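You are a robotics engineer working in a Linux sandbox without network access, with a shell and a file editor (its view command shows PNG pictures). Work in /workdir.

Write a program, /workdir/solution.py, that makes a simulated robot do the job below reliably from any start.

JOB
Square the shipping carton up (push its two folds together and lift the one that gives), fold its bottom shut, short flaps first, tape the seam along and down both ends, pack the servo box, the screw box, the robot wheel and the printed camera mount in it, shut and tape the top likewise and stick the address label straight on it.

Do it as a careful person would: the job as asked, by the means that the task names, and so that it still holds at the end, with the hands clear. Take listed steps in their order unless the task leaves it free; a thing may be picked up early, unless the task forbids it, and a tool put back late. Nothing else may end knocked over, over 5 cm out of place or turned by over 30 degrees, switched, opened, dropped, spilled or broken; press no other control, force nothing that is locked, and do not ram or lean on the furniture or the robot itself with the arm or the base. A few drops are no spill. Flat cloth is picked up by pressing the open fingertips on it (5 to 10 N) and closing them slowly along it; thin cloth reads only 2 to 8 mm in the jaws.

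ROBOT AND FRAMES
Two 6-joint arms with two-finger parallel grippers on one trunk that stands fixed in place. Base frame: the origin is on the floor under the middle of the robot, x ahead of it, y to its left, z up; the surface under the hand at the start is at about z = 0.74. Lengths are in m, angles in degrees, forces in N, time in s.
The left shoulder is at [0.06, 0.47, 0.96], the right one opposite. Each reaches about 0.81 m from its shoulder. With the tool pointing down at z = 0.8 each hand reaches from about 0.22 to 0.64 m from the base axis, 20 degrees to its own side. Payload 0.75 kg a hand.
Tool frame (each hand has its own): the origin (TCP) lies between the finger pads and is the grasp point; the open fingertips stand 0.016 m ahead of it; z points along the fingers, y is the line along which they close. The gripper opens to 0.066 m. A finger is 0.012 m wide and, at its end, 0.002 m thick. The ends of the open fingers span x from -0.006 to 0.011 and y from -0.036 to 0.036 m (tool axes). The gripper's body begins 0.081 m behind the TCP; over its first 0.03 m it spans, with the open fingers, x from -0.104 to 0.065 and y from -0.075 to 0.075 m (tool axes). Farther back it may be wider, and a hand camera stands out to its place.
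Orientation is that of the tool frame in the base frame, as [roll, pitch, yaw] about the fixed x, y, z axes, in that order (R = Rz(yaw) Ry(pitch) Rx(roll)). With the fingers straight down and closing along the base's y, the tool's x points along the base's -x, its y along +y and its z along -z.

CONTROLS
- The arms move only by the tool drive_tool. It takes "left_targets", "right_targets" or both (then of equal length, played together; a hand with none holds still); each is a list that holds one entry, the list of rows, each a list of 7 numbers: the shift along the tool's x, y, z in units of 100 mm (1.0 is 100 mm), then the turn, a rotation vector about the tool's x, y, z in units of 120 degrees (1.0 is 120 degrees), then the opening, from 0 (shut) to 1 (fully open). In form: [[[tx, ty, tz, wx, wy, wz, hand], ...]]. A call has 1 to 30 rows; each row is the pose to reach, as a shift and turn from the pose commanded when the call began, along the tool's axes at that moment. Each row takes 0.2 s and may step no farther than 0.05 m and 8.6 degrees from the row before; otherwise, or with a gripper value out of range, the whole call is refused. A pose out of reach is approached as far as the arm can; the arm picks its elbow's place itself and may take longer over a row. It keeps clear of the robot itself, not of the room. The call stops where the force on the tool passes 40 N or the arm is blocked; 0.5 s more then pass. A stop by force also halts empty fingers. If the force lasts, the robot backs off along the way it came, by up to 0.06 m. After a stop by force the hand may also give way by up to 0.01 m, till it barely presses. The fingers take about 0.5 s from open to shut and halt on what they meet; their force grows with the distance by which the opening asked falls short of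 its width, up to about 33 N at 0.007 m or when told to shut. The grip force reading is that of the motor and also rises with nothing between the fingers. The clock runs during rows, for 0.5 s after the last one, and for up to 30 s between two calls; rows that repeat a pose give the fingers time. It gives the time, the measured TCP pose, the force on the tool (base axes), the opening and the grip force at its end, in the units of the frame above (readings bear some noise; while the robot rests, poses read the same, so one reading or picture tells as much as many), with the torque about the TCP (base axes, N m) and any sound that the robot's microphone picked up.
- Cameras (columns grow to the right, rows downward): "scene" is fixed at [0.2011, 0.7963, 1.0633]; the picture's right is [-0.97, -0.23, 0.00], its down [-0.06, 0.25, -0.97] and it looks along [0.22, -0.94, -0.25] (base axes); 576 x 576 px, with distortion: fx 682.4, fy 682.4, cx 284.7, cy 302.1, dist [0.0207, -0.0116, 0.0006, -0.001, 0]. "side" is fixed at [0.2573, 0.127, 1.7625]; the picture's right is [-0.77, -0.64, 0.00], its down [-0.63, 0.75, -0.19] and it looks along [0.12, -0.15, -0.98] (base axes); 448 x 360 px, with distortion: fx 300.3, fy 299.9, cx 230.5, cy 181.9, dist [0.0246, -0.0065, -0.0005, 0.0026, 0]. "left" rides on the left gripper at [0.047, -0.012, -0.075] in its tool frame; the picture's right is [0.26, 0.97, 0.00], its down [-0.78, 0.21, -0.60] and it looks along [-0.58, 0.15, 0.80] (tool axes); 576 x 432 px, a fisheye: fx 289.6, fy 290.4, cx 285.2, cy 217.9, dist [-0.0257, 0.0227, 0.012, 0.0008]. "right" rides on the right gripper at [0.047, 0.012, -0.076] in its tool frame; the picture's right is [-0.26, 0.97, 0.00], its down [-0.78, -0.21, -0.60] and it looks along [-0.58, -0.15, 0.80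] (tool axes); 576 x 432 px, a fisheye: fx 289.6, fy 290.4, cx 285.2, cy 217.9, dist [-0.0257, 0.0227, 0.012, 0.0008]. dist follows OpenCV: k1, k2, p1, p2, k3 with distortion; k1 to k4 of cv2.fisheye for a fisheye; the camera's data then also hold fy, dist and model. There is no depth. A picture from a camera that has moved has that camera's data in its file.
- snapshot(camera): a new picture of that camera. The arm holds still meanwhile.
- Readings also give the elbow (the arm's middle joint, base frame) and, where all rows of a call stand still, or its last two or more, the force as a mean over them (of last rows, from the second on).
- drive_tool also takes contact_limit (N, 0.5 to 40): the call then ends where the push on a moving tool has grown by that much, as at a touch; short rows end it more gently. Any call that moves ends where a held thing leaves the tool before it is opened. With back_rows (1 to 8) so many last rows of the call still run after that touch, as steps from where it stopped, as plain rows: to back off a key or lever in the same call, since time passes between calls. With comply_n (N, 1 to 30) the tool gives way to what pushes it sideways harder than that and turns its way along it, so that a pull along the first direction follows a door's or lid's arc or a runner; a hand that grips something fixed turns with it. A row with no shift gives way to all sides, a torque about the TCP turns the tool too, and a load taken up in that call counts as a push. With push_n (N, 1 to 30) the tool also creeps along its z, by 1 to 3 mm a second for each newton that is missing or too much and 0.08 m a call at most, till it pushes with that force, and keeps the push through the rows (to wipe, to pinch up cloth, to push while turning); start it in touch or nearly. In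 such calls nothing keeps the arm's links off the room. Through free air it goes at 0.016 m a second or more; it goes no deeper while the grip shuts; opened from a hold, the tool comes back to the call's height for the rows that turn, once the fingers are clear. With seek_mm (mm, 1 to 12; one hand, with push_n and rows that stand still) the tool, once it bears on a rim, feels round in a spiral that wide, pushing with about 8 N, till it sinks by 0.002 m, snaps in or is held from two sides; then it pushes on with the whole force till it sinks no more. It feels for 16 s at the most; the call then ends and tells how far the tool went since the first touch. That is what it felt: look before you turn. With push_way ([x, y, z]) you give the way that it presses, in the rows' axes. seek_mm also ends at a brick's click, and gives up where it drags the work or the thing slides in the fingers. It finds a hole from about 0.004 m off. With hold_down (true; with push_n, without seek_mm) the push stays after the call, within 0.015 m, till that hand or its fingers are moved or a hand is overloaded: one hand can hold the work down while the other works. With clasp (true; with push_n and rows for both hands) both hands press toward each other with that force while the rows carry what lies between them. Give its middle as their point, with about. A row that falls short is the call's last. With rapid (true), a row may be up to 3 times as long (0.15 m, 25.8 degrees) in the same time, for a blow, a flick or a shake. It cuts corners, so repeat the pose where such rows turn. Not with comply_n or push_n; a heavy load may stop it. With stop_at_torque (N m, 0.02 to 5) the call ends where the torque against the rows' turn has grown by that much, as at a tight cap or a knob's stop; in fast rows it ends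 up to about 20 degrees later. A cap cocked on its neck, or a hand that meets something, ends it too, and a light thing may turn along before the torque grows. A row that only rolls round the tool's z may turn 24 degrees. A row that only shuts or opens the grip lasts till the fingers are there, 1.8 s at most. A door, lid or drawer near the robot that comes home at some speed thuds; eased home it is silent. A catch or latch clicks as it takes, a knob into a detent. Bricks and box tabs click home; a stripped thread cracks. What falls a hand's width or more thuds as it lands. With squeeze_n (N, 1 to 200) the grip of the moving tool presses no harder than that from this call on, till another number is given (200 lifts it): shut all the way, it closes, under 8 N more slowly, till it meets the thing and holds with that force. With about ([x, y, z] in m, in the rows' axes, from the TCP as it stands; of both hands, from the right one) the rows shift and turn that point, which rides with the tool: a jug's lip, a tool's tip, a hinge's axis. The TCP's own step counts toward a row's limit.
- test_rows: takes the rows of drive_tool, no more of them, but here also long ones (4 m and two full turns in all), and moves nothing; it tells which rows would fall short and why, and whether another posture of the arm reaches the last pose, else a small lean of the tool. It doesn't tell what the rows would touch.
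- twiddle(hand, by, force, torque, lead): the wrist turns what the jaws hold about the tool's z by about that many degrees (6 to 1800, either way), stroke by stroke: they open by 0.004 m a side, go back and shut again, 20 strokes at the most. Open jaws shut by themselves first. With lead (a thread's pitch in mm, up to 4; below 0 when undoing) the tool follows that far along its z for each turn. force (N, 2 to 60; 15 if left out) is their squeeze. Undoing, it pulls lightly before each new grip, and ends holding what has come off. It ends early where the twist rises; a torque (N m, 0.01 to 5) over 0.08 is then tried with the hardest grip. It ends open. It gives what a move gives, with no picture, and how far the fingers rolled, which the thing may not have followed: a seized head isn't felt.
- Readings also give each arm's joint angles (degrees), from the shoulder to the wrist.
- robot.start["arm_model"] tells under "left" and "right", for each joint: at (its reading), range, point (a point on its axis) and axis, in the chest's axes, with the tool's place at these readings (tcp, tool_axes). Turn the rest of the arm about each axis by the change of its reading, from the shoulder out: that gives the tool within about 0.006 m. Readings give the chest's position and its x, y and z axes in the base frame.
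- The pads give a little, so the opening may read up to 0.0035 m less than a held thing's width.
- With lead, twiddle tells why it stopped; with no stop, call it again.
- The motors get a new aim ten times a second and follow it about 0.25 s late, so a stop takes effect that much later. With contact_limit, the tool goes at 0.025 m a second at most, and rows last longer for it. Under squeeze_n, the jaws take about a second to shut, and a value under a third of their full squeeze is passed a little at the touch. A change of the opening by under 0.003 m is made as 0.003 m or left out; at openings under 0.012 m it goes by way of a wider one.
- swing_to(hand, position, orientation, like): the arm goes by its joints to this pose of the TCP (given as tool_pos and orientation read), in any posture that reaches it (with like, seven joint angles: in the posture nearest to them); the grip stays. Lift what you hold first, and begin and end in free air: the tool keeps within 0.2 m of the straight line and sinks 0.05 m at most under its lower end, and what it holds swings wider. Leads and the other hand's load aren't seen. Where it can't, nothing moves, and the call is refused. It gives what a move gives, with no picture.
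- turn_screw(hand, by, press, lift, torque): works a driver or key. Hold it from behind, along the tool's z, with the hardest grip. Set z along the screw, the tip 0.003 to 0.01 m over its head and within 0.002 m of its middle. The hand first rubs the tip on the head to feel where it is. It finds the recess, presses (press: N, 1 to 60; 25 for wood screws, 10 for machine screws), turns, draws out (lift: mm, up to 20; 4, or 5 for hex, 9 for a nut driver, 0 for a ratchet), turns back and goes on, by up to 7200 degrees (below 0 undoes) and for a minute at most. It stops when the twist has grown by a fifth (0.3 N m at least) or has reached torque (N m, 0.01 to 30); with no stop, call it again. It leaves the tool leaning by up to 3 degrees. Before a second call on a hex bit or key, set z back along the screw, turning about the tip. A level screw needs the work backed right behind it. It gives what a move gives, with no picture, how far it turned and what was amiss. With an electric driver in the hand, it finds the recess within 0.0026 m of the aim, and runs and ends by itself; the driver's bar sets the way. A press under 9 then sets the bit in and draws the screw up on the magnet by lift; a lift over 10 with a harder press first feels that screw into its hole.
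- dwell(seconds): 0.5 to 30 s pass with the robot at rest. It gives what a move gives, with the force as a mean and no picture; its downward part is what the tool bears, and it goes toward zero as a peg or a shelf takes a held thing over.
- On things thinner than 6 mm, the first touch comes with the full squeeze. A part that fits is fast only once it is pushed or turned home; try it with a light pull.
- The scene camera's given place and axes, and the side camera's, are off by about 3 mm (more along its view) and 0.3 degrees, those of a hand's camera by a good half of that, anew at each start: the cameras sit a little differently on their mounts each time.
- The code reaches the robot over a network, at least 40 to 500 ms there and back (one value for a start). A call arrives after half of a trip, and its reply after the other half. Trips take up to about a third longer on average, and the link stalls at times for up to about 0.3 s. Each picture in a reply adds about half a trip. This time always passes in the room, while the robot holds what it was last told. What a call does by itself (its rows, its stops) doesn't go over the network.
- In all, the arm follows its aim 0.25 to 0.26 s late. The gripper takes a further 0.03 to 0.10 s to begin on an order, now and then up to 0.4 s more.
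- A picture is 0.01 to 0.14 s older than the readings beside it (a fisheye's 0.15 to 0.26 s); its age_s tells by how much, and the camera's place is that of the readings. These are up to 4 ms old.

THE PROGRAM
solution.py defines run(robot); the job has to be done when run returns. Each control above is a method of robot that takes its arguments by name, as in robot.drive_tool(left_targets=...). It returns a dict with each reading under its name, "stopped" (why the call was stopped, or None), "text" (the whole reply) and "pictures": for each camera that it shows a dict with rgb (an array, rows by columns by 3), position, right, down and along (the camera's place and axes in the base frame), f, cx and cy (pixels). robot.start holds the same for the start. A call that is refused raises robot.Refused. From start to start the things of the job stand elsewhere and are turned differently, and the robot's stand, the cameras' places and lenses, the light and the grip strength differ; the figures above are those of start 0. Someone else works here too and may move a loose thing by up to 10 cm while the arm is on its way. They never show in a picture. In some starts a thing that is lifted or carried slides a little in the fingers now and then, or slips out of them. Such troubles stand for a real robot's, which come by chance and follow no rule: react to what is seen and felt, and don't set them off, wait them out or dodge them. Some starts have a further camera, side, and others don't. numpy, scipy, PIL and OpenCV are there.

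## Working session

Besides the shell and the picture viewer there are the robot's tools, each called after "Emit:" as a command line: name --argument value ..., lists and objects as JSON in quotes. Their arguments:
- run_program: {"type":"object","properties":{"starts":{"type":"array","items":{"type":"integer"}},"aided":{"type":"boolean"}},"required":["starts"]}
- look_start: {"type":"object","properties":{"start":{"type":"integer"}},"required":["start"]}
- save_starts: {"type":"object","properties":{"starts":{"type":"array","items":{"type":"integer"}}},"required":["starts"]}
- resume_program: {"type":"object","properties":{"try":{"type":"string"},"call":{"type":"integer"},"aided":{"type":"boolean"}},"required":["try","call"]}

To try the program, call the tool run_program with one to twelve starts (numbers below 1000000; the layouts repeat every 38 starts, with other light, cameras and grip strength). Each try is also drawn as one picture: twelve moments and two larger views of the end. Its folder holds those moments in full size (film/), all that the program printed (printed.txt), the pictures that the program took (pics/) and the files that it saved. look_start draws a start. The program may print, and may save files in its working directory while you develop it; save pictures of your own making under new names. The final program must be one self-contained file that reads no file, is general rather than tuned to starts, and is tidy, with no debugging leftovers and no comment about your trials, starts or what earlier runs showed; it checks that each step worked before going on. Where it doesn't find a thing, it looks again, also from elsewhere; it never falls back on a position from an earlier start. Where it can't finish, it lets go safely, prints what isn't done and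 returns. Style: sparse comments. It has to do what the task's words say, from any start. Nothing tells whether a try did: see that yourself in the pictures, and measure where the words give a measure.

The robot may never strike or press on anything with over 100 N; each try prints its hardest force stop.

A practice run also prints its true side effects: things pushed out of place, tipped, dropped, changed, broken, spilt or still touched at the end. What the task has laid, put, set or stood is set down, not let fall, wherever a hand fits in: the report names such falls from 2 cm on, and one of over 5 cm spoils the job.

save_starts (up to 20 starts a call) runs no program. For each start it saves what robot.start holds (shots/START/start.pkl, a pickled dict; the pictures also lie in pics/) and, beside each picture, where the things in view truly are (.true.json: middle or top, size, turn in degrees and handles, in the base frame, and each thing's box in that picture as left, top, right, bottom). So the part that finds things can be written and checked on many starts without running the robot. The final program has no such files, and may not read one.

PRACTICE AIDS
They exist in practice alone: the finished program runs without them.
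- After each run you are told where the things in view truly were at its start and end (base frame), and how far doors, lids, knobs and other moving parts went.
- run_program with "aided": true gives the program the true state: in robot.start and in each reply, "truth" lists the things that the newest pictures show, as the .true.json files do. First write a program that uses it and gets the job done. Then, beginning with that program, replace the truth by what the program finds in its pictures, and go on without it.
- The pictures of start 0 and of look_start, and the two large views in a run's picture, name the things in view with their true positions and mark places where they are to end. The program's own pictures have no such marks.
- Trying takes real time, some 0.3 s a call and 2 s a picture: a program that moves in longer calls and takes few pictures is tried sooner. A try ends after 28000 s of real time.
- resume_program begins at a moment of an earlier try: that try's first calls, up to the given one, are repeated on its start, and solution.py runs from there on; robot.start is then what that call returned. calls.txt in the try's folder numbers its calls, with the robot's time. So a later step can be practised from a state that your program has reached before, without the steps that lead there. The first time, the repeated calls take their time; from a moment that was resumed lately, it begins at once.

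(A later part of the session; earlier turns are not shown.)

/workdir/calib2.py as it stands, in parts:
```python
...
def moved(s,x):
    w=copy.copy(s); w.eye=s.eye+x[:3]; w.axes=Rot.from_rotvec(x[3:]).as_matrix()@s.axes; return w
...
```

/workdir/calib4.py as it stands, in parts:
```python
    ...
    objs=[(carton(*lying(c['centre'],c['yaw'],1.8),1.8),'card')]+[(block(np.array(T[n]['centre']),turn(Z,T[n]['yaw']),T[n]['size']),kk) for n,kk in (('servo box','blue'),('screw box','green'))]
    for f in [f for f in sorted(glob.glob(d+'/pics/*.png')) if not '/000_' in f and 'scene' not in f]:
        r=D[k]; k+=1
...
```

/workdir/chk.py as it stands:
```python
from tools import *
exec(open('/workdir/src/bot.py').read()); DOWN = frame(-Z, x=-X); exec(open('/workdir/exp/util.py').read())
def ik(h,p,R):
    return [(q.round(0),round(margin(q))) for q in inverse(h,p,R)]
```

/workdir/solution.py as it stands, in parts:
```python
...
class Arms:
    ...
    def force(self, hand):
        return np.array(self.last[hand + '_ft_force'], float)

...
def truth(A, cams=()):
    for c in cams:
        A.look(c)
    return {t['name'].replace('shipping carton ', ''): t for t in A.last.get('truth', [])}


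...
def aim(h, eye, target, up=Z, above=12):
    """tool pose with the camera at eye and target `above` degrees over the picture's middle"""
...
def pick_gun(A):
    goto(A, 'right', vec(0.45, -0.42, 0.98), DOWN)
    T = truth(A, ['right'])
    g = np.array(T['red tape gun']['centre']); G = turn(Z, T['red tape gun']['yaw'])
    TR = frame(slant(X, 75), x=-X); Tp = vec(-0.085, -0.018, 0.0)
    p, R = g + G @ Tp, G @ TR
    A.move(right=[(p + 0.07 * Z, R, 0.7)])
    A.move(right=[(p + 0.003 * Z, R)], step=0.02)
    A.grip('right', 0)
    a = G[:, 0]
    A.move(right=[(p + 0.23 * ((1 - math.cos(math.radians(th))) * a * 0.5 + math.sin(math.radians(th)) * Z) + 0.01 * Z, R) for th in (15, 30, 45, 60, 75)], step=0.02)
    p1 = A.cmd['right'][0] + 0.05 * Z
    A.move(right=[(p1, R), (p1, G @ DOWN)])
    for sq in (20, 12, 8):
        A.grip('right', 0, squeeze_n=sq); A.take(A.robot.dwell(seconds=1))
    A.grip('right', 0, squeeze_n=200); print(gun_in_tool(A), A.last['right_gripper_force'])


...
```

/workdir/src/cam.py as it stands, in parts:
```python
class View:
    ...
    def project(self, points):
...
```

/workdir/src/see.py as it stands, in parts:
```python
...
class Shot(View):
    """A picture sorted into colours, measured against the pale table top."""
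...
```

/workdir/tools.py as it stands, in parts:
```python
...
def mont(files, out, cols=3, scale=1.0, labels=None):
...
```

```bash
cd /workdir; mkdir -p old; cp -r src old/src1; cp tools.py chk.py old/; cat > src/kin.py <<'EOF'
import copy
import math

import cv2
import numpy as np
from scipy.spatial.transform import Rotation as Rot

X, Y, Z = np.eye(3)
LEFT, RIGHT = 1, -1
TABLE = 0.74


class Failed(Exception):
    pass


# ---------------------------------------------------------------- geometry

def vec(*a):
    return np.array(a, float)


def norm(v):
    return float(np.linalg.norm(v))


def unit(v):
    return np.asarray(v, float) / norm(v)


def flat(v):
    return vec(v[0], v[1], 0)


def sin(deg):
    return math.sin(math.radians(deg))


def cos(deg):
    return math.cos(math.radians(deg))


def spun(rotvec):
    return cv2.Rodrigues(np.asarray(rotvec, float))[0]


def turn(axis, deg):
    return spun(unit(axis) * math.radians(deg))


def heading(deg):
    return vec(cos(deg), sin(deg), 0)


def bearing(v):
    return math.degrees(math.atan2(v[1], v[0]))


def slant(way, dip):
    return unit(way) * cos(dip) - Z * sin(dip)


def wrap(deg, period=360):
    return (deg + period / 2) % period - period / 2


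def rotvec(R):
    return Rot.from_matrix(R).as_rotvec()


def angle_between(Ra, Rb):
    return math.degrees(math.acos(np.clip((np.trace(Ra.T @ Rb) - 1) / 2, -1, 1)))


def frame(z, x=None, y=None):
    z = unit(z)
    if x is not None:
        x = unit(x - z * (z @ x))
        return np.column_stack([x, np.cross(z, x), z])
    y = unit(y - z * (z @ y))
    return np.column_stack([np.cross(y, z), y, z])


def pointing(azimuth, dip, roll=0):
    """Tool axes with the jaws level and the camera underneath, then rolled."""
    return frame(slant(heading(azimuth), dip), y=heading(azimuth + 90)) @ turn(Z, roll)


# -------------------------------------------------------------- kinematics

UPPER, FORE, HAND, CRANK = 0.30594, 0.3, 0.2, math.atan2(0.06, 0.3)
Q_LOW, Q_HIGH = vec(-175, -104, 14, -175, -105, -175), vec(175, 70, 178, 175, 126, 175)
MIRROR = {LEFT: np.diag([1.0, -1.0, 1.0]), RIGHT: np.eye(3)}
FLANGE = turn(Y, 90)


def shoulder(side):
    return vec(0.06, 0.47 * side, 0.96)


def links(side, q):
    """Shoulder, elbow, wrist and TCP, and the tool's axes."""
    a, M = np.radians(q), MIRROR[side]
    R = spun(Z * a[0])
    elbow = R @ spun(Y * (a[1] + CRANK)) @ Z * UPPER
    R = R @ spun(Y * (a[1] + a[2] - math.pi / 2))
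    wrist = elbow + R[:, 0] * FORE
    R = R @ spun(X * a[3]) @ spun(Y * a[4]) @ spun(X * a[5]) @ FLANGE
    return np.array([0 * Z, elbow, wrist, wrist + R[:, 2] * HAND]) @ M + shoulder(side), M @ R @ M


def forward(side, q):
    points, R = links(side, q)
    return points[3], R


def inverse(side, p, R):
    """Both wrist postures for a pose, not checked against the limits."""
    M = MIRROR[side]
    R = M @ R @ M
    w = M @ (p - shoulder(side)) - R[:, 2] * HAND
    d = norm(w)
    if not 0.05 < d < UPPER + FORE - 1e-4:
        return []
    bend = math.acos((d * d - UPPER ** 2 - FORE ** 2) / (2 * UPPER * FORE))
    lean = math.atan2(norm(w[:2]), w[2]) - math.atan2(FORE * math.sin(bend), UPPER + FORE * math.cos(bend))
    q = [math.atan2(w[1], w[0]), lean - CRANK, bend + CRANK]
    W = (spun(Z * q[0]) @ spun(Y * (q[1] + q[2] - math.pi / 2))).T @ R @ FLANGE.T
    b = math.acos(np.clip(W[0, 0], -1, 1))
    a, c = math.atan2(W[1, 0], -W[2, 0]), math.atan2(W[0, 1], W[0, 2])
    return [wrap(np.degrees(q + [a, b, c])), wrap(np.degrees(q + [a + math.pi, -b, c + math.pi]))]


def margin(q):
    return np.minimum(q - Q_LOW, Q_HIGH - q).min()


def follow(side, q, p, R):
    """The posture for a pose that continues from q, or None."""
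    return min((q + wrap(s - q) for s in inverse(side, p, R)), key=lambda s: np.abs(s - q).sum(), default=None)


def posture(side, poses):
    """The joint angles from which a path is followed best, and the least margin on it."""
    best = None, -np.inf
    for first in inverse(side, *poses[0][:2]):
        q, least = first, np.inf
        for pose in poses:
            q = follow(side, q, *pose[:2])
            if q is None:
                return None, -np.inf
            least = min(least, margin(q), abs(q[4]) - 5)
        best = max(best, (first, least), key=lambda b: b[1])
    return best


def torques(side, q, push):
    """Joint torques that carry the arm and push with a force at the TCP."""
    def work(q):
        points, R = links(side, q)
        return 6.9 * points[1, 2] + 8.8 * points[2, 2] + 7.8 * (points[3] + R @ vec(-0.015, 0, -0.115))[2] + push @ points[3]
    now = work(q)
    return np.array([work(q + step) - now for step in np.eye(6) * 0.01]) / math.radians(0.01)
EOF
cat > src/bot.py <<'EOF'


# -------------------------------------------------------------------- arms

YIELD = vec(0.65, 0.121, 0.095, 0.35, 0.3, 1.0)
DRAG, DRAG_PER_TORQUE = vec(0.13, 0.17, 0.46, 0.17, 0.2, 0.25), vec(0, 0.07, 0, 0.3, 0, 0)
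FAULTS = np.r_[2.0, 0.4, 0.4, 4.0, 2.0, 2.0, [0.002] * 3, [0.003] * 3]
OPEN = 0.066


def between(a, b, t):
    return a[0] + (b[0] - a[0]) * t, a[1] @ spun(rotvec(a[1].T @ b[1]) * t), a[2] + (b[2] - a[2]) * t


class Arm:
    """One arm in true coordinates: it allows for its joints' offsets, sag and friction."""

    def __init__(self, side, reply):
        self.side, self.name = side, 'left' if side == LEFT else 'right'
        self.faults = np.zeros(12)
        self.way, self.trim, self.push = np.zeros(6), np.zeros(6), np.zeros(3)
        self.read(reply)
        self.opening = self.gap
        self.rest()

    def read(self, reply):
        R = Rot.from_euler('xyz', reply[self.name + '_orientation'], degrees=True).as_matrix()
        self.reading = vec(*reply[self.name + '_tool_pos']), R
        rough = np.delete(vec(*reply[self.name + '_joint angles']), 2)
        fine = follow(self.side, rough, *self.reading)
        self.angles = fine if fine is not None and np.abs(fine - rough).max() < 0.3 else rough
        self.gap, self.force = reply[self.name + '_finger_gap'], vec(*reply[self.name + '_ft_force'])

    def rest(self):
        self.sent, self.goal, self.aim = self.reading, self.pose, self.q
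        self.trim = np.zeros(6)

    @property
    def q(self):
        return self.angles + self.faults[:6]

    @property
    def pose(self):
        return forward(self.side, self.q)

    @property
    def short(self):
        return self.goal[0] - self.pose[0]

    def command(self, p, R):
        """What to send so that the tool comes to a pose."""
        q = follow(self.side, self.aim, p, R)
        if q is None or margin(q) < -3:
            raise Failed('the %s hand cannot reach %s' % (self.name, np.round(p, 2)))
        self.way = np.clip(self.way + (q - self.aim) / 0.15, -1, 1)
        self.trim = self.trim * math.exp(-norm(q - self.aim) / 150)
        self.aim, self.goal = q, (p, R)
        load = torques(self.side, q, self.push)
        q = q - self.faults[:6] + YIELD * load + self.way * (DRAG + DRAG_PER_TORQUE * np.abs(load)) + self.trim
        q[2] = max(q[2], 13)
        return forward(self.side, q)

    def correct(self, gain=1.0, most=6.0):
        error = self.aim - self.q
        error[np.abs(error) < 0.1] = 0
        self.way = np.where(error * self.way < 0, np.sign(error), self.way)
        self.trim = np.clip(self.trim + gain * error, -most, most)


class Robot:
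    def __init__(self, robot):
        self.api = robot
        self.left, self.right = self.arms = Arm(LEFT, robot.start), Arm(RIGHT, robot.start)
        self.fixed = [name for name in robot.start['pictures'] if name not in ('left', 'right')]
        self.heard, self.stopped, self.white = '', None, {}

    def take(self, reply):
        for arm in self.arms:
            arm.read(reply)
        self.heard += ' '.join(line for line in reply['text'].split('\n') if line.startswith('heard')) + ' '
        return reply

    def move(self, ways, step=0.04, spin=7.0, **options):
        """Takes each arm through its waypoints (place, axes, opening); None keeps a value."""
        self.heard = ''
        now = {arm: (*arm.goal, arm.opening) for arm in ways}
        rows = {arm: [] for arm in ways}
        for k in range(max(map(len, ways.values()))):
            then = {}
            for arm, way in ways.items():
                point = (tuple(way[min(k, len(way) - 1)]) + (None,) * 3)[:3]
                then[arm] = tuple(old if new is None else new for old, new in zip(now[arm], point))
            n = max(max(norm(then[arm][0] - now[arm][0]) / step, angle_between(then[arm][1], now[arm][1]) / spin) for arm in ways)
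            n = max(1, math.ceil(n - 1e-6))
            for arm in ways:
                rows[arm] += [between(now[arm], then[arm], (i + 1) / n) for i in range(n)]
            now = then
        kept = {arm: dict(vars(arm)) for arm in ways}
        try:
            rows = {arm: [(*arm.command(p, R), gap) for p, R, gap in way] for arm, way in rows.items()}
        except Failed:
            for arm in ways:
                vars(arm).update(kept[arm])
            raise
        return self.play(rows, **options)

    def play(self, rows, **options):
        last = {arm: (*arm.sent, arm.opening) for arm in rows}
        steps = []
        for poses in zip(*rows.values()):
            poses = dict(zip(rows, poses))
            n = math.ceil(max(max(norm(poses[arm][0] - last[arm][0]) / 0.0495, angle_between(poses[arm][1], last[arm][1]) / 8.5, 1)
                              for arm in rows))
            steps += [{arm: between(last[arm], poses[arm], (i + 1) / n) for arm in rows} for i in range(n)]
            last = poses
        size = math.ceil(len(steps) / math.ceil(len(steps) / 30))
        for i in range(0, len(steps), size):
            part, targets = steps[i:i + size], {}
            for arm in rows:
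                p0, R0 = arm.sent
                targets[arm.name + '_targets'] = [[
                    [*map(float, R0.T @ (p - p0) * 10), *map(float, np.degrees(rotvec(R0.T @ R)) / 120), float(np.clip(gap / OPEN, 0, 1))]
                    for p, R, gap in (s[arm] for s in part)]]
            reply = self.take(self.api.drive_tool(**targets, **options))
            self.stopped = reply['stopped']
            for arm in rows:
                *arm.sent, arm.opening = part[-1][arm]
                if self.stopped:
                    arm.rest()
                elif arm.name + ' hand out of reach' in reply['text']:
                    arm.sent = arm.reading
            if self.stopped:
                return False
        return True

    def settle(self, *arms, within=0.002, tries=2):
        for _ in range(tries):
            off = [arm for arm in arms if norm(arm.short) > within]
            if off:
                for arm in off:
                    arm.correct()
                self.move({arm: [()] for arm in off})

    def grip(self, arm, opening, **options):
        return self.move({arm: [(None, None, opening)] * 2}, **options)

    def wait(self, seconds):
        self.take(self.api.dwell(seconds=seconds))

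    def swing(self, arm, q):
        arm.aim = q
        p, R = arm.command(*forward(arm.side, q))
        self.take(self.api.swing_to(hand=arm.name, position=p.tolist(), like=np.insert(q, 2, 0).tolist(),
                                    orientation=Rot.from_matrix(R).as_euler('xyz', degrees=True).tolist()))
        arm.sent = p, R

    def look(self, arm):
        pic = self.take(self.api.snapshot(camera=arm.name))['pictures'][arm.name]
        return Shot(pic, self.white.get(arm.name), arm)
EOF
grep -n "class View" -A3 src/cam.py | head -5; grep -rh "out of reach" runs/*/printed.txt | head -3; grep -rh "heard" runs/03[58]*/printed.txt | cut -c1-250 | head -8
```

```text
3:class View:
4-    """A picture with its camera."""
5-
6-    def __init__(self, pic):
right hand out of reach, approached as far as the arm can: row 9 (row 9: joint 5 at its end (1 is at the shoulder); short by 0.008 m and 2.0 degrees)
dz 0.030 t=21 roller [ 0.442 -0.33   0.792] lag [0. 0. 0.] F [1.3 0.6 1.3] gap 0.0217 true-est centre [30. 40. -3.] handle [-23.  -1. -17.] ['right hand out of reach, approached as far as the arm can: row 19 (row 19: joint 4 at its end (1 is at the shoulder); short by 0.01 m and 8.0 degrees)']
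dz 0.020 t=22 roller [ 0.442 -0.33   0.791] lag [0. 0. 0.] F [ 0.8 -0.5  0.6] gap 0.0217 true-est centre [29. 39. -2.] handle [-23.  -1. -17.] ['right hand out of reach, approached as far as the arm can: row 1 (row 1: joint 4 at its end (1 is at the shoulder); short by 0.008 m and 7.0 degrees)']
down t=233 ro [ 1. -2. 12.] phi 54 lean -0.0 skew -0.8 lag [ 0. -4. 11.] F [-1. 10.  4.] [0.308, -0.16, 0.866] bbf=90 fbf=90 lbf=91 rbf=90 ['heard: rip']
on t=238 ro [ 8. -2. 11.] phi 45 lean 0.0 skew -0.6 lag [ 7. -2.  1.] F [-2.  8.  7.] [0.308, -0.16, 0.866] bbf=90 fbf=90 lbf=91 rbf=91 ['heard: rip']
on t=239 ro [39. -4. 11.] phi 45 lean 0.1 skew -1.2 lag [ 5. -1.  2.] F [-1.  5.  6.] [0.308, -0.16, 0.866] bbf=90 fbf=90 lbf=91 rbf=91 ['heard: rip']
on t=241 ro [69. -7. 11.] phi 45 lean 0.1 skew -1.2 lag [6. 2. 2.] F [-3. -6. -1.] [0.308, -0.16, 0.866] bbf=90 fbf=90 lbf=91 rbf=91 ['heard: rip']
by 0 0 -8 t=234 ro [-30.   1.  10.] phi 14 lean 0.0 skew 0.4 lag [-0.  0.  2.] F [1. 1. 2.] [0.308, -0.16, 0.866] bbf=90 fbf=90 lbf=91 rbf=90 ['heard: rip']
by 15 0 0 t=237 ro [-5. -0.  9.] phi 13 lean 0.0 skew 0.4 lag [3. 2. 3.] F [-4. -6.  0.] [0.308, -0.16, 0.866] bbf=90 fbf=90 lbf=91 rbf=90 ['heard: rip']
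by 15 12 0 t=238 ro [ 9. 12. 11.] phi 12 lean 0.0 skew 0.4 lag [3. 3. 4.] F [-4. -7.  1.] [0.308, -0.16, 0.866] bbf=90 fbf=90 lbf=91 rbf=90 ['heard: rip']
by 15 -24 0 t=243 ro [68. 11. 11.] phi 11 lean -0.0 skew 1.5 lag [ 2. -4.  9.] F [ 4.  9. -4.] [0.308, -0.16, 0.866] bbf=90 fbf=90 lbf=91 rbf=90 ['heard: snap, rip']
```

```bash
cd /workdir; python3 - <<'EOF'
from calib2 import *
D=pickle.load(open('v/cal4.pkl','rb'))
out=[]
def T(run):
    T={}
    for l in open(run+'/cmds.jsonl'):
        for t in json.loads(l)['read']['truth']: T[t['name']]=t
    return T
for name,half,n in (('printed camera mount',0.05,8),('robot wheel',0.05,4),('label feeder',0.11,4)):
    c=[]
    for d in D:
        t=T(d['run']).get(name)
        if not t: continue
        v=moved(load(d['f']),d['x']); px=v.project(np.array(t['centre']))
        if 40<px[0]<536 and 40<px[1]<(150 if not 220<px[0]<360 else 300): c.append((np.linalg.norm(v.eye-t['centre']),d['f'],px,t))
    for dist,f,px,t in sorted(c,key=lambda c:c[0])[:n]:
        im=cv2.copyMakeBorder(cv2.imread(f),150,150,150,150,0); r=int(half/dist*290); x,y=(px+150).astype(int)
        out.append(cv2.resize(im[y-r:y+r,x-r:x+r],(300,300),interpolation=cv2.INTER_CUBIC))
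    print(t)
mont(out,'v/a.png',4)
EOF
```

```text
{'name': 'printed camera mount', 'centre': [0.556, 0.154, 0.757], 'size': [0.048, 0.036, 0.035], 'yaw': 26.0, 'tilt': 0, 'foot_top_z': [0.74, 0.775]}
{'name': 'robot wheel', 'centre': [0.465, 0.078, 0.751], 'size': [0.053, 0.053, 0.022], 'yaw': -90.0, 'tilt': 0, 'foot_top_z': [0.74, 0.762]}
{'name': 'label feeder', 'centre': [0.566, 0.05, 0.777], 'size': [0.12, 0.118, 0.075], 'yaw': -90.0, 'tilt': 0, 'foot_top_z': [0.74, 0.815]}
```

View /workdir/v/a.png

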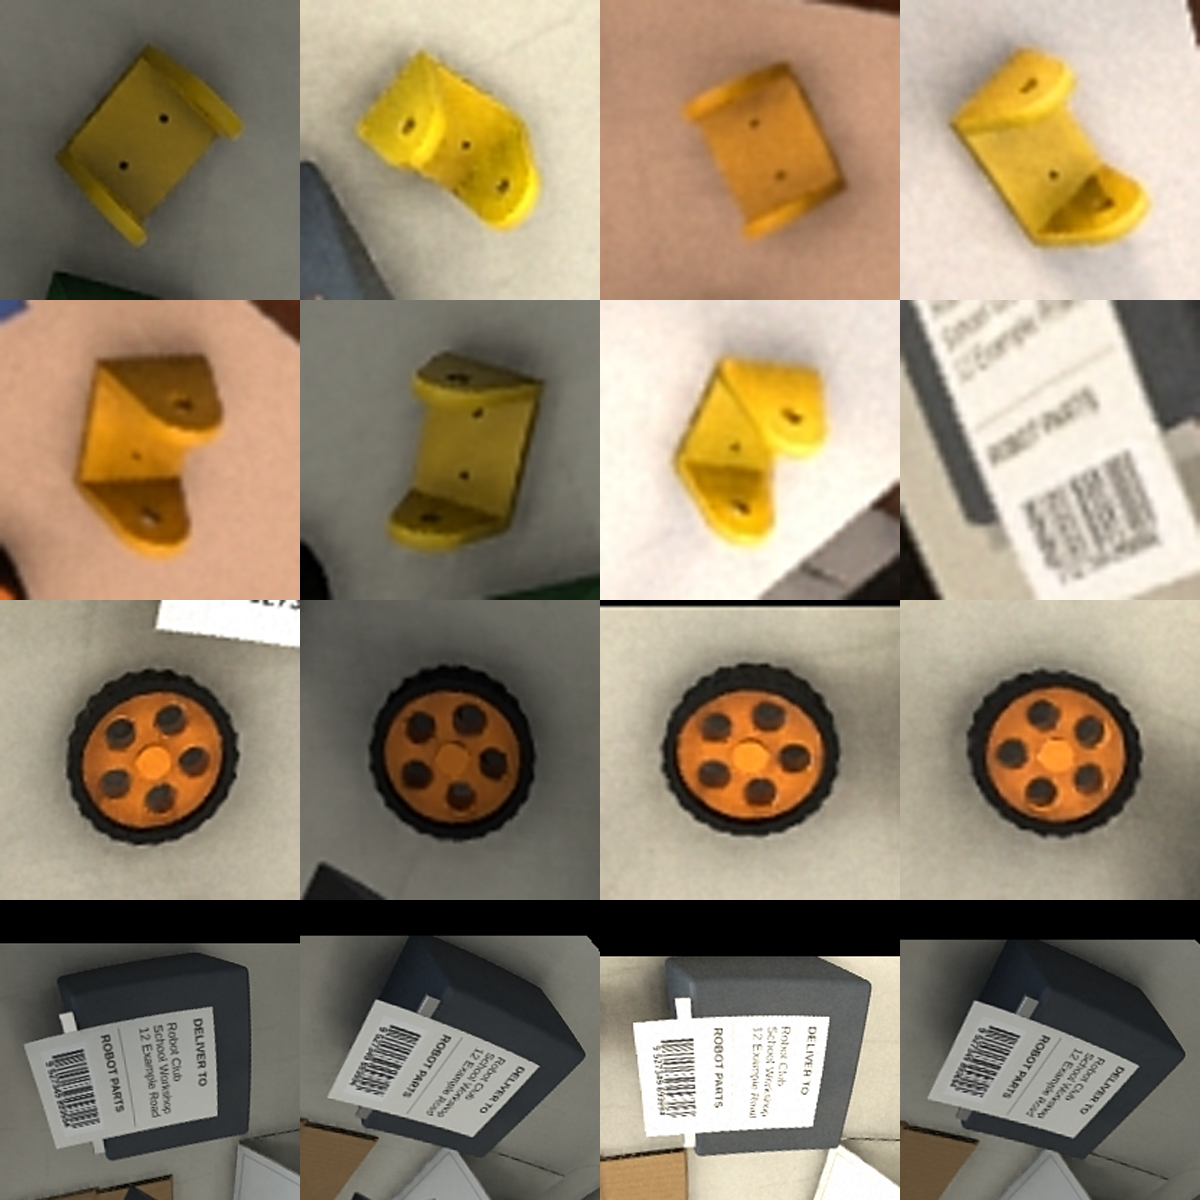

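```bash
cd /workdir; python3 -c "
from tools import *
f=[]
for s in (1,12,21):
    g=sorted(glob.glob('runs/043_start%d/pics/*t.png'%s)); f+=[g[i] for i in (0,2,3,7,8,11,19,21,22,26)]
mont(f,'v/a.png',5,0.55,[x[9:] for x in f])
"
```

```text
(no output)
```

View /workdir/v/a.png

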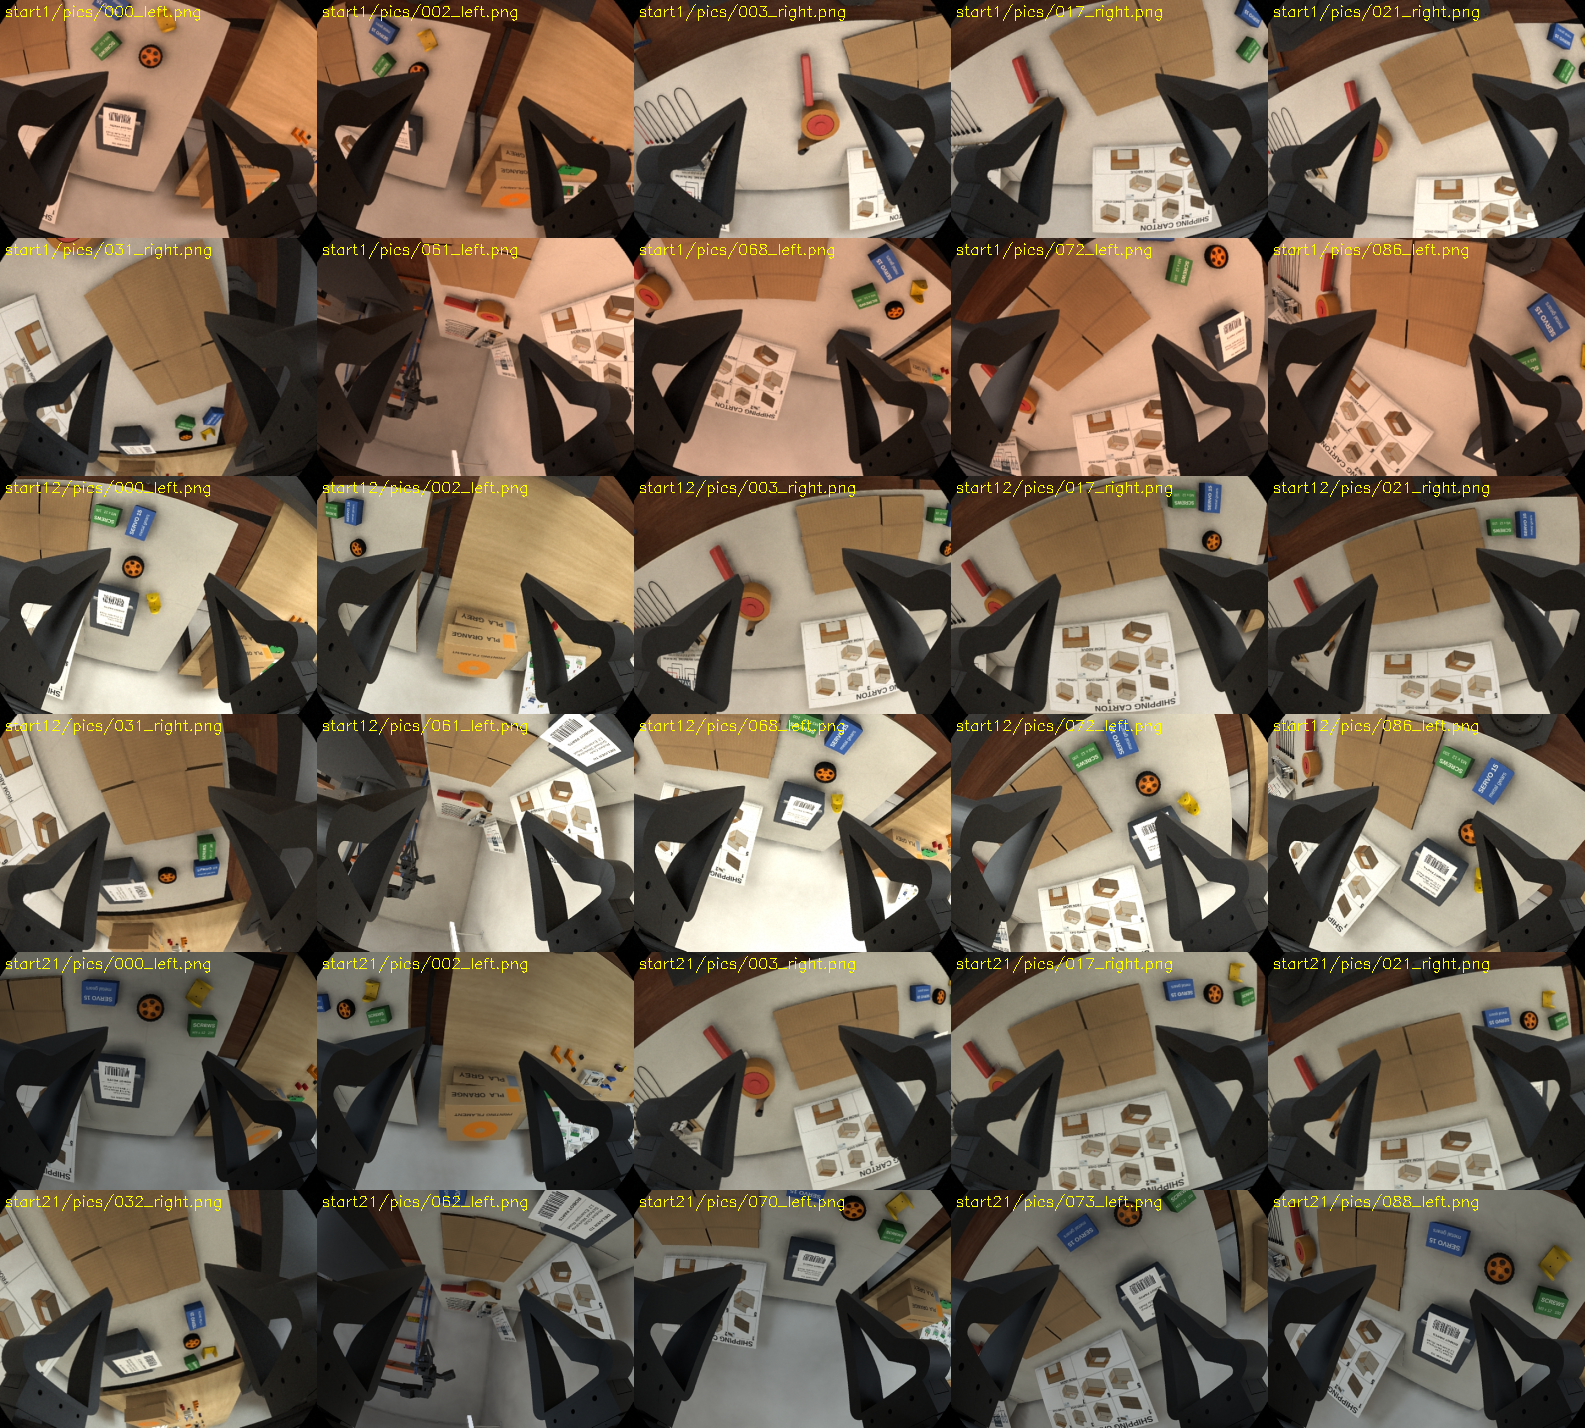

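```bash
cd /workdir; cat > src/cam.py <<'EOF'


# ----------------------------------------------------------------- cameras

def ramp(x, low, high):
    return np.clip((x - low) / (high - low), 0, 1)


COLOURS = {
    'card': lambda a, b, v: (ramp(0.58 * a - 0.81 * b, 0.12, 0.24) * ramp(0.81 * a + 0.7 * b, 0.12, 0.06)
                             * ramp(a + 0.25 * b, -0.02, 0.04) * ramp(v, -2.3, -1.9)),
    'blue': lambda a, b, v: ramp(b - a, 0.25, 0.55) * ramp(b, 0.1, 0.25) * ramp(v, -1.6, -1.2),
    'green': lambda a, b, v: ramp(np.minimum(-a, -b), 0.12, 0.3) * ramp(v, -2.2, -1.8),
    'yellow': lambda a, b, v: ramp(-b, 0.5, 0.8) * ramp(a + 0.03 * b, 0.24, 0.17) * ramp(a, -0.1, 0.0) * ramp(v, -1.6, -1.2),
    'orange': lambda a, b, v: ramp(-b, 0.4, 0.6) * ramp(a, 0.26, 0.36) * ramp(v, -1.8, -1.3),
    'red': lambda a, b, v: ramp(a, 0.5, 0.7) * ramp(b + 0.2 * a, -0.14, -0.04) * ramp(v, -2.0, -1.5),
    'dark': lambda a, b, v: ramp(v, -0.55, -0.85) * ramp(np.hypot(a, b) + 0.08 * v, 0.16, 0.08),
    'pale': lambda a, b, v: ramp(v, -0.55, -0.3) * ramp(np.hypot(a, b), 0.22, 0.12),
}


class Shot:
    """A picture with its camera, its colours measured against the pale table top."""

    def __init__(self, pic, white=None, arm=None):
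        self.rgb, self.arm = np.asarray(pic['rgb']), arm
        self.eye = vec(*pic['position'])
        self.axes = Rot.from_matrix(np.column_stack([pic['right'], pic['down'], pic['along']])).as_matrix()
        self.f, self.c = vec(pic['f'], pic.get('fy', pic['f'])), vec(pic['cx'], pic['cy'])
        self.fisheye = pic.get('model') == 'fisheye'
        self.k = np.r_[np.ravel(pic.get('dist', ())), np.zeros(5)][:5]
        if arm:
            self.angles = arm.angles
            p, R = forward(arm.side, arm.angles)
            self.mount = R.T @ (self.eye - p), R.T @ self.axes
            self.place(arm.faults)
        self.log = np.log(cv2.GaussianBlur(self.rgb.astype(np.float32), (0, 0), 0.7) + 4)
        self.balance(white)
        self.maps = {}

    def place(self, faults):
        p, R = forward(self.arm.side, self.angles + faults[:6])
        self.eye, self.axes = p + R @ (self.mount[0] + faults[6:9]), R @ spun(faults[9:]) @ self.mount[1]
        return self

    def balance(self, white):
        px = self.project(grid((0.28, 0.66), (-0.7, 0.35), 0.008))
        log = self.at(self.log, px)[self.inside(px)]
        if len(log) < 500:
            log = self.log[::4, ::4].reshape(-1, 3)
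        tint = log[:, [0, 2]] - log[:, [1]]
        pale = (log[:, 2] >= np.percentile(log[:, 2], 75)) & (log.max(1) < 5.53)
        if white is not None:
            pale &= np.linalg.norm(tint - white, axis=1) < 0.1
        self.white = np.median(tint[pale], 0) if pale.sum() > 30 else vec(0.03, -0.07) if white is None else white
        self.a, self.b = (self.log[..., i] - self.log[..., 1] - w for i, w in zip((0, 2), self.white))
        level = np.median(log[pale, 1]) if pale.sum() > 30 else np.percentile(self.log[..., 1], 85)
        self.light = self.log[..., 1] + np.maximum(np.maximum(self.a, self.b), 0) - level

    def colour(self, name):
        if name not in self.maps:
            self.maps[name] = COLOURS[name](self.a, self.b, self.light).astype(np.float32)
        return self.maps[name]

    def project(self, points):
        q, k = (points - self.eye) @ self.axes, self.k
        if self.fisheye:
            r = np.hypot(q[..., 0], q[..., 1]) + 1e-12
            t = np.minimum(np.arctan2(r, q[..., 2]), 1.45)
            return q[..., :2] * (t * np.polyval([*k[3::-1], 1], t * t) / r)[..., None] * self.f + self.c
        x, y = (np.clip(q[..., i] / np.maximum(q[..., 2], 1e-3), -1.5, 1.5) for i in (0, 1))
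        r2 = x * x + y * y
        g = 1 + r2 * (k[0] + r2 * (k[1] + r2 * k[4]))
        return np.stack([x * g + 2 * k[2] * x * y + k[3] * (r2 + 2 * x * x),
                         y * g + k[2] * (r2 + 2 * y * y) + 2 * k[3] * x * y], -1) * self.f + self.c

    def rays(self, px):
        d = (px - self.c) / self.f
        if self.fisheye:
            r = t = np.minimum(np.linalg.norm(d, axis=-1), 1.3) + 1e-12
            for _ in range(6):
                t = r / np.polyval([*self.k[3::-1], 1], t * t)
            q = np.concatenate([d * (np.sin(t) / r)[..., None], np.cos(t)[..., None]], -1)
        else:
            d = cv2.undistortPoints(d.reshape(-1, 1, 2), np.eye(3), self.k).reshape(d.shape)
            q = np.concatenate([d, np.ones(d.shape[:-1] + (1,))], -1)
        return q / np.linalg.norm(q, axis=-1, keepdims=True) @ self.axes.T

    def at(self, image, px):
        maps = px.astype(np.float32).reshape(len(px), -1, 2)
        out = cv2.remap(image, maps[..., 0], maps[..., 1], cv2.INTER_LINEAR, borderMode=cv2.BORDER_REPLICATE)
        return out.reshape(px.shape[:-1] + image.shape[2:])

    def inside(self, px):
        h, w = self.rgb.shape[:2]
        ok = (px[..., 0] > 4) & (px[..., 0] < w - 5) & (px[..., 1] > 4) & (px[..., 1] < h - 5)
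        return ok & (np.linalg.norm(px - self.c, axis=-1) < 310) if self.fisheye else ok


def grid(xs, ys, pitch, z=TABLE):
    x, y = np.meshgrid(np.arange(*xs, pitch), np.arange(*ys, pitch), indexing='ij')
    return np.stack([x, y, np.full_like(x, z)], -1)
EOF
cat > src/dbg.py <<'EOF'


import json as _json, pickle as _pickle, os as _os, time as _time
np.set_printoptions(precision=4, suppress=True, linewidth=200)
_take, _look = Robot.take, Robot.look
SHOTS = []


def _keep(self, reply):
    self.last = {k: v for k, v in reply.items() if k != 'pictures'}
    self.calls = getattr(self, 'calls', 0) + 1
    with open('log.jsonl', 'a') as f:
        r = _take(self, reply)
        f.write(_json.dumps({'n': self.calls, 't': reply['time_s'], 'heard': self.heard.strip(), 'stopped': reply.get('stopped'), 'truth': reply.get('truth'), 'pic': list(reply.get('pictures') or ()),
                             **{a.name: {'angles': a.angles.tolist(), 'faults': a.faults.tolist(), 'aim': a.aim.tolist(), 'short': a.short.tolist(), 'gap': a.gap, 'force': a.force.tolist(), 'grip': reply[a.name + '_gripper_force']} for a in self.arms}}) + '\n')
    return r


Robot.take = _keep


def truth(bot, cams=()):
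    for c in cams:
        bot.take(bot.api.snapshot(camera=c))
    return {t['name'].replace('shipping carton ', ''): t for t in bot.last.get('truth') or []}


def say(bot, *a):
    print('%.0f' % bot.last['time_s'], *a)


def mm(v):
    return (np.asarray(v) * 1000).round().astype(int)
EOF
cat > exp/e21.py <<'EOF'


SURVEY = (((0.34, 0.10, 1.03), (-25, 95, 0), (0.32, -0.47, 1.05), (0, 95, 0)),
          ((0.33, 0.24, 1.05), (-10, 102, 0), (0.36, -0.22, 1.06), (0, 104, 0)),
          ((0.42, 0.14, 1.0), (-90, 62, 0), (0.42, -0.33, 1.0), (90, 66, 0)),
          ((0.30, 0.12, 1.02), (-10, 66, 0), (0.30, -0.25, 1.02), (5, 68, 0)))


def run(robot):
    bot = Robot(robot)
    for pl, rl, pr, rr in SURVEY:
        bot.move({bot.left: [(vec(*pl), pointing(*rl))], bot.right: [(vec(*pr), pointing(*rr))]})
        print(*[mm(a.short) for a in bot.arms], end=' | ')
        for a in bot.arms:
            bot.look(a)
    say(bot)
EOF
cat > tools.py <<'EOF'
import cv2, numpy as np, json, pickle, glob, os, sys
for _f in os.environ.get('PARTS','kin cam bot see shapes').split(): exec(compile(open('/workdir/src/%s.py'%_f).read(),'/workdir/src/%s.py'%_f,'exec'))
np.set_printoptions(precision=4, suppress=True, linewidth=200)
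def mm(v): return (np.asarray(v)*1000).round().astype(int)
def mont(files, out='v/a.png', cols=3, scale=1.0, labels=None):
    ims=[cv2.imread(f) if isinstance(f,str) else f for f in files]
    ims=[cv2.resize(i,None,fx=scale,fy=scale,interpolation=cv2.INTER_CUBIC if scale>1 else cv2.INTER_AREA) if scale!=1 else i.copy() for i in ims]
    h=max(i.shape[0] for i in ims); w=max(i.shape[1] for i in ims)
    rows=(len(ims)+cols-1)//cols
    M=np.zeros((rows*h,cols*w,3),np.uint8)
    for k,i in enumerate(ims):
        if labels: cv2.putText(i,str(labels[k]),(4,16),cv2.FONT_HERSHEY_SIMPLEX,0.5,(0,255,255),1)
        M[(k//cols)*h:(k//cols)*h+i.shape[0],(k%cols)*w:(k%cols)*w+i.shape[1]]=i
    cv2.imwrite(out,M)
def loadpic(f):
    j=json.load(open(f[:-4]+'.json')); j['rgb']=cv2.imread(f)[...,::-1].copy(); return j
def runs(n):
    return sorted(glob.glob('/workdir/runs/%03d_*'%n),key=lambda d:int(''.join(c for c in d.split('start')[-1] if c.isdigit())))
def last(): return max(int(os.path.basename(d).split('_')[0]) for d in glob.glob('/workdir/runs/*'))
def log(d): return [json.loads(l) for l in open(d+'/log.jsonl')]
def fakearm(side,angles=None,faults=None):
    a=Arm.__new__(Arm); a.side=side; a.name='left' if side==LEFT else 'right'; a.faults=np.zeros(12) if faults is None else np.array(faults); a.angles=None if angles is None else np.array(angles); return a
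def picfiles(d): return [f for f in sorted(glob.glob(d+'/pics/*.png'),key=lambda f:int(os.path.basename(f).split('_')[0])) if not os.path.basename(f).startswith('000')]
def shots(d,arms=None,sel=None):
    """(shot, log entry) of each picture of a run"""
    L=[j for j in log(d) if j['pic']]; F=picfiles(d); F=F[len(F)-len(L):]; out=[]; white={}
    for k,(f,j) in enumerate(zip(F,L)):
        if sel is not None and k not in sel and k-len(L) not in sel: continue
        n=j['pic'][0]; a=None
        if n in ('left','right'):
            a=arms[n] if arms else fakearm(LEFT if n=='left' else RIGHT,faults=j[n]['faults']); a.angles=np.array(j[n]['angles'])
        s=Shot(loadpic(f),j.get('white',{}).get(n) and np.array(j['white'][n]),a); s.file=f; out.append((s,j))
    return out
def things(js):
    T={}
    for j in js:
        for t in j['truth'] or []: T[t['name'].replace('shipping carton ','')]=t
    return T
def pics(d,cams=('',),out='v/a.png',cols=4,scale=0.7,sel=None,crop=None):
    f=[x for x in picfiles(d) if any(c in os.path.basename(x) for c in cams)]
    if sel is not None: f=f[sel] if isinstance(sel,slice) else [f[i] for i in sel]
    ims=[cv2.imread(x) for x in f]
    if crop: ims=[i[crop[1]:crop[3],crop[0]:crop[2]] for i in ims]
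    mont(ims,out,cols,scale,[os.path.basename(x)[:-4] for x in f]); print(d,len(f))
def ik(side,p,R): return [(q.round(0),round(margin(q))) for q in inverse(side,p,R)]
EOF
PARTS="kin cam bot" python3 -c "
from tools import *
exec(open('exp/e21.py').read())
for pl, rl, pr, rr in SURVEY: print(ik(LEFT,vec(*pl),pointing(*rl))[:1],ik(RIGHT,vec(*pr),pointing(*rr))[:1])
"; cat > mk.sh <<'EOF'
#!/bin/bash
# mk.sh file... : builds solution.py from parts (bare names are src/NAME.py)
cd /workdir; : > solution.py
for f in "$@"; do if [ -f "$f" ]; then cat "$f"; else cat src/$f.py; fi >> solution.py; done
python3 -m py_compile solution.py
EOF
./mk.sh kin cam bot dbg exp/e21.py
```

```text
[(array([52., 25., 61.,  2., 99., 27.]), 27)] [(array([  0., -15., 108.,   0.,  92.,   0.]), 34)]
[(array([37.,  6., 85.,  6., 99., 28.]), 27)] [(array([ 36.,  14.,  73.,   8., 105.,  37.]), 21)]
[(array([ 33.,  15.,  86.,  26.,  65., -65.]), 55)] [(array([  9.,   3., 102.,  25.,  73., -87.]), 53)]
[(array([ 65.,   3.,  97., -21.,  67.,  61.]), 59)] [(array([ 52., -16., 117., -18.,  64.,  53.]), 61)]
```

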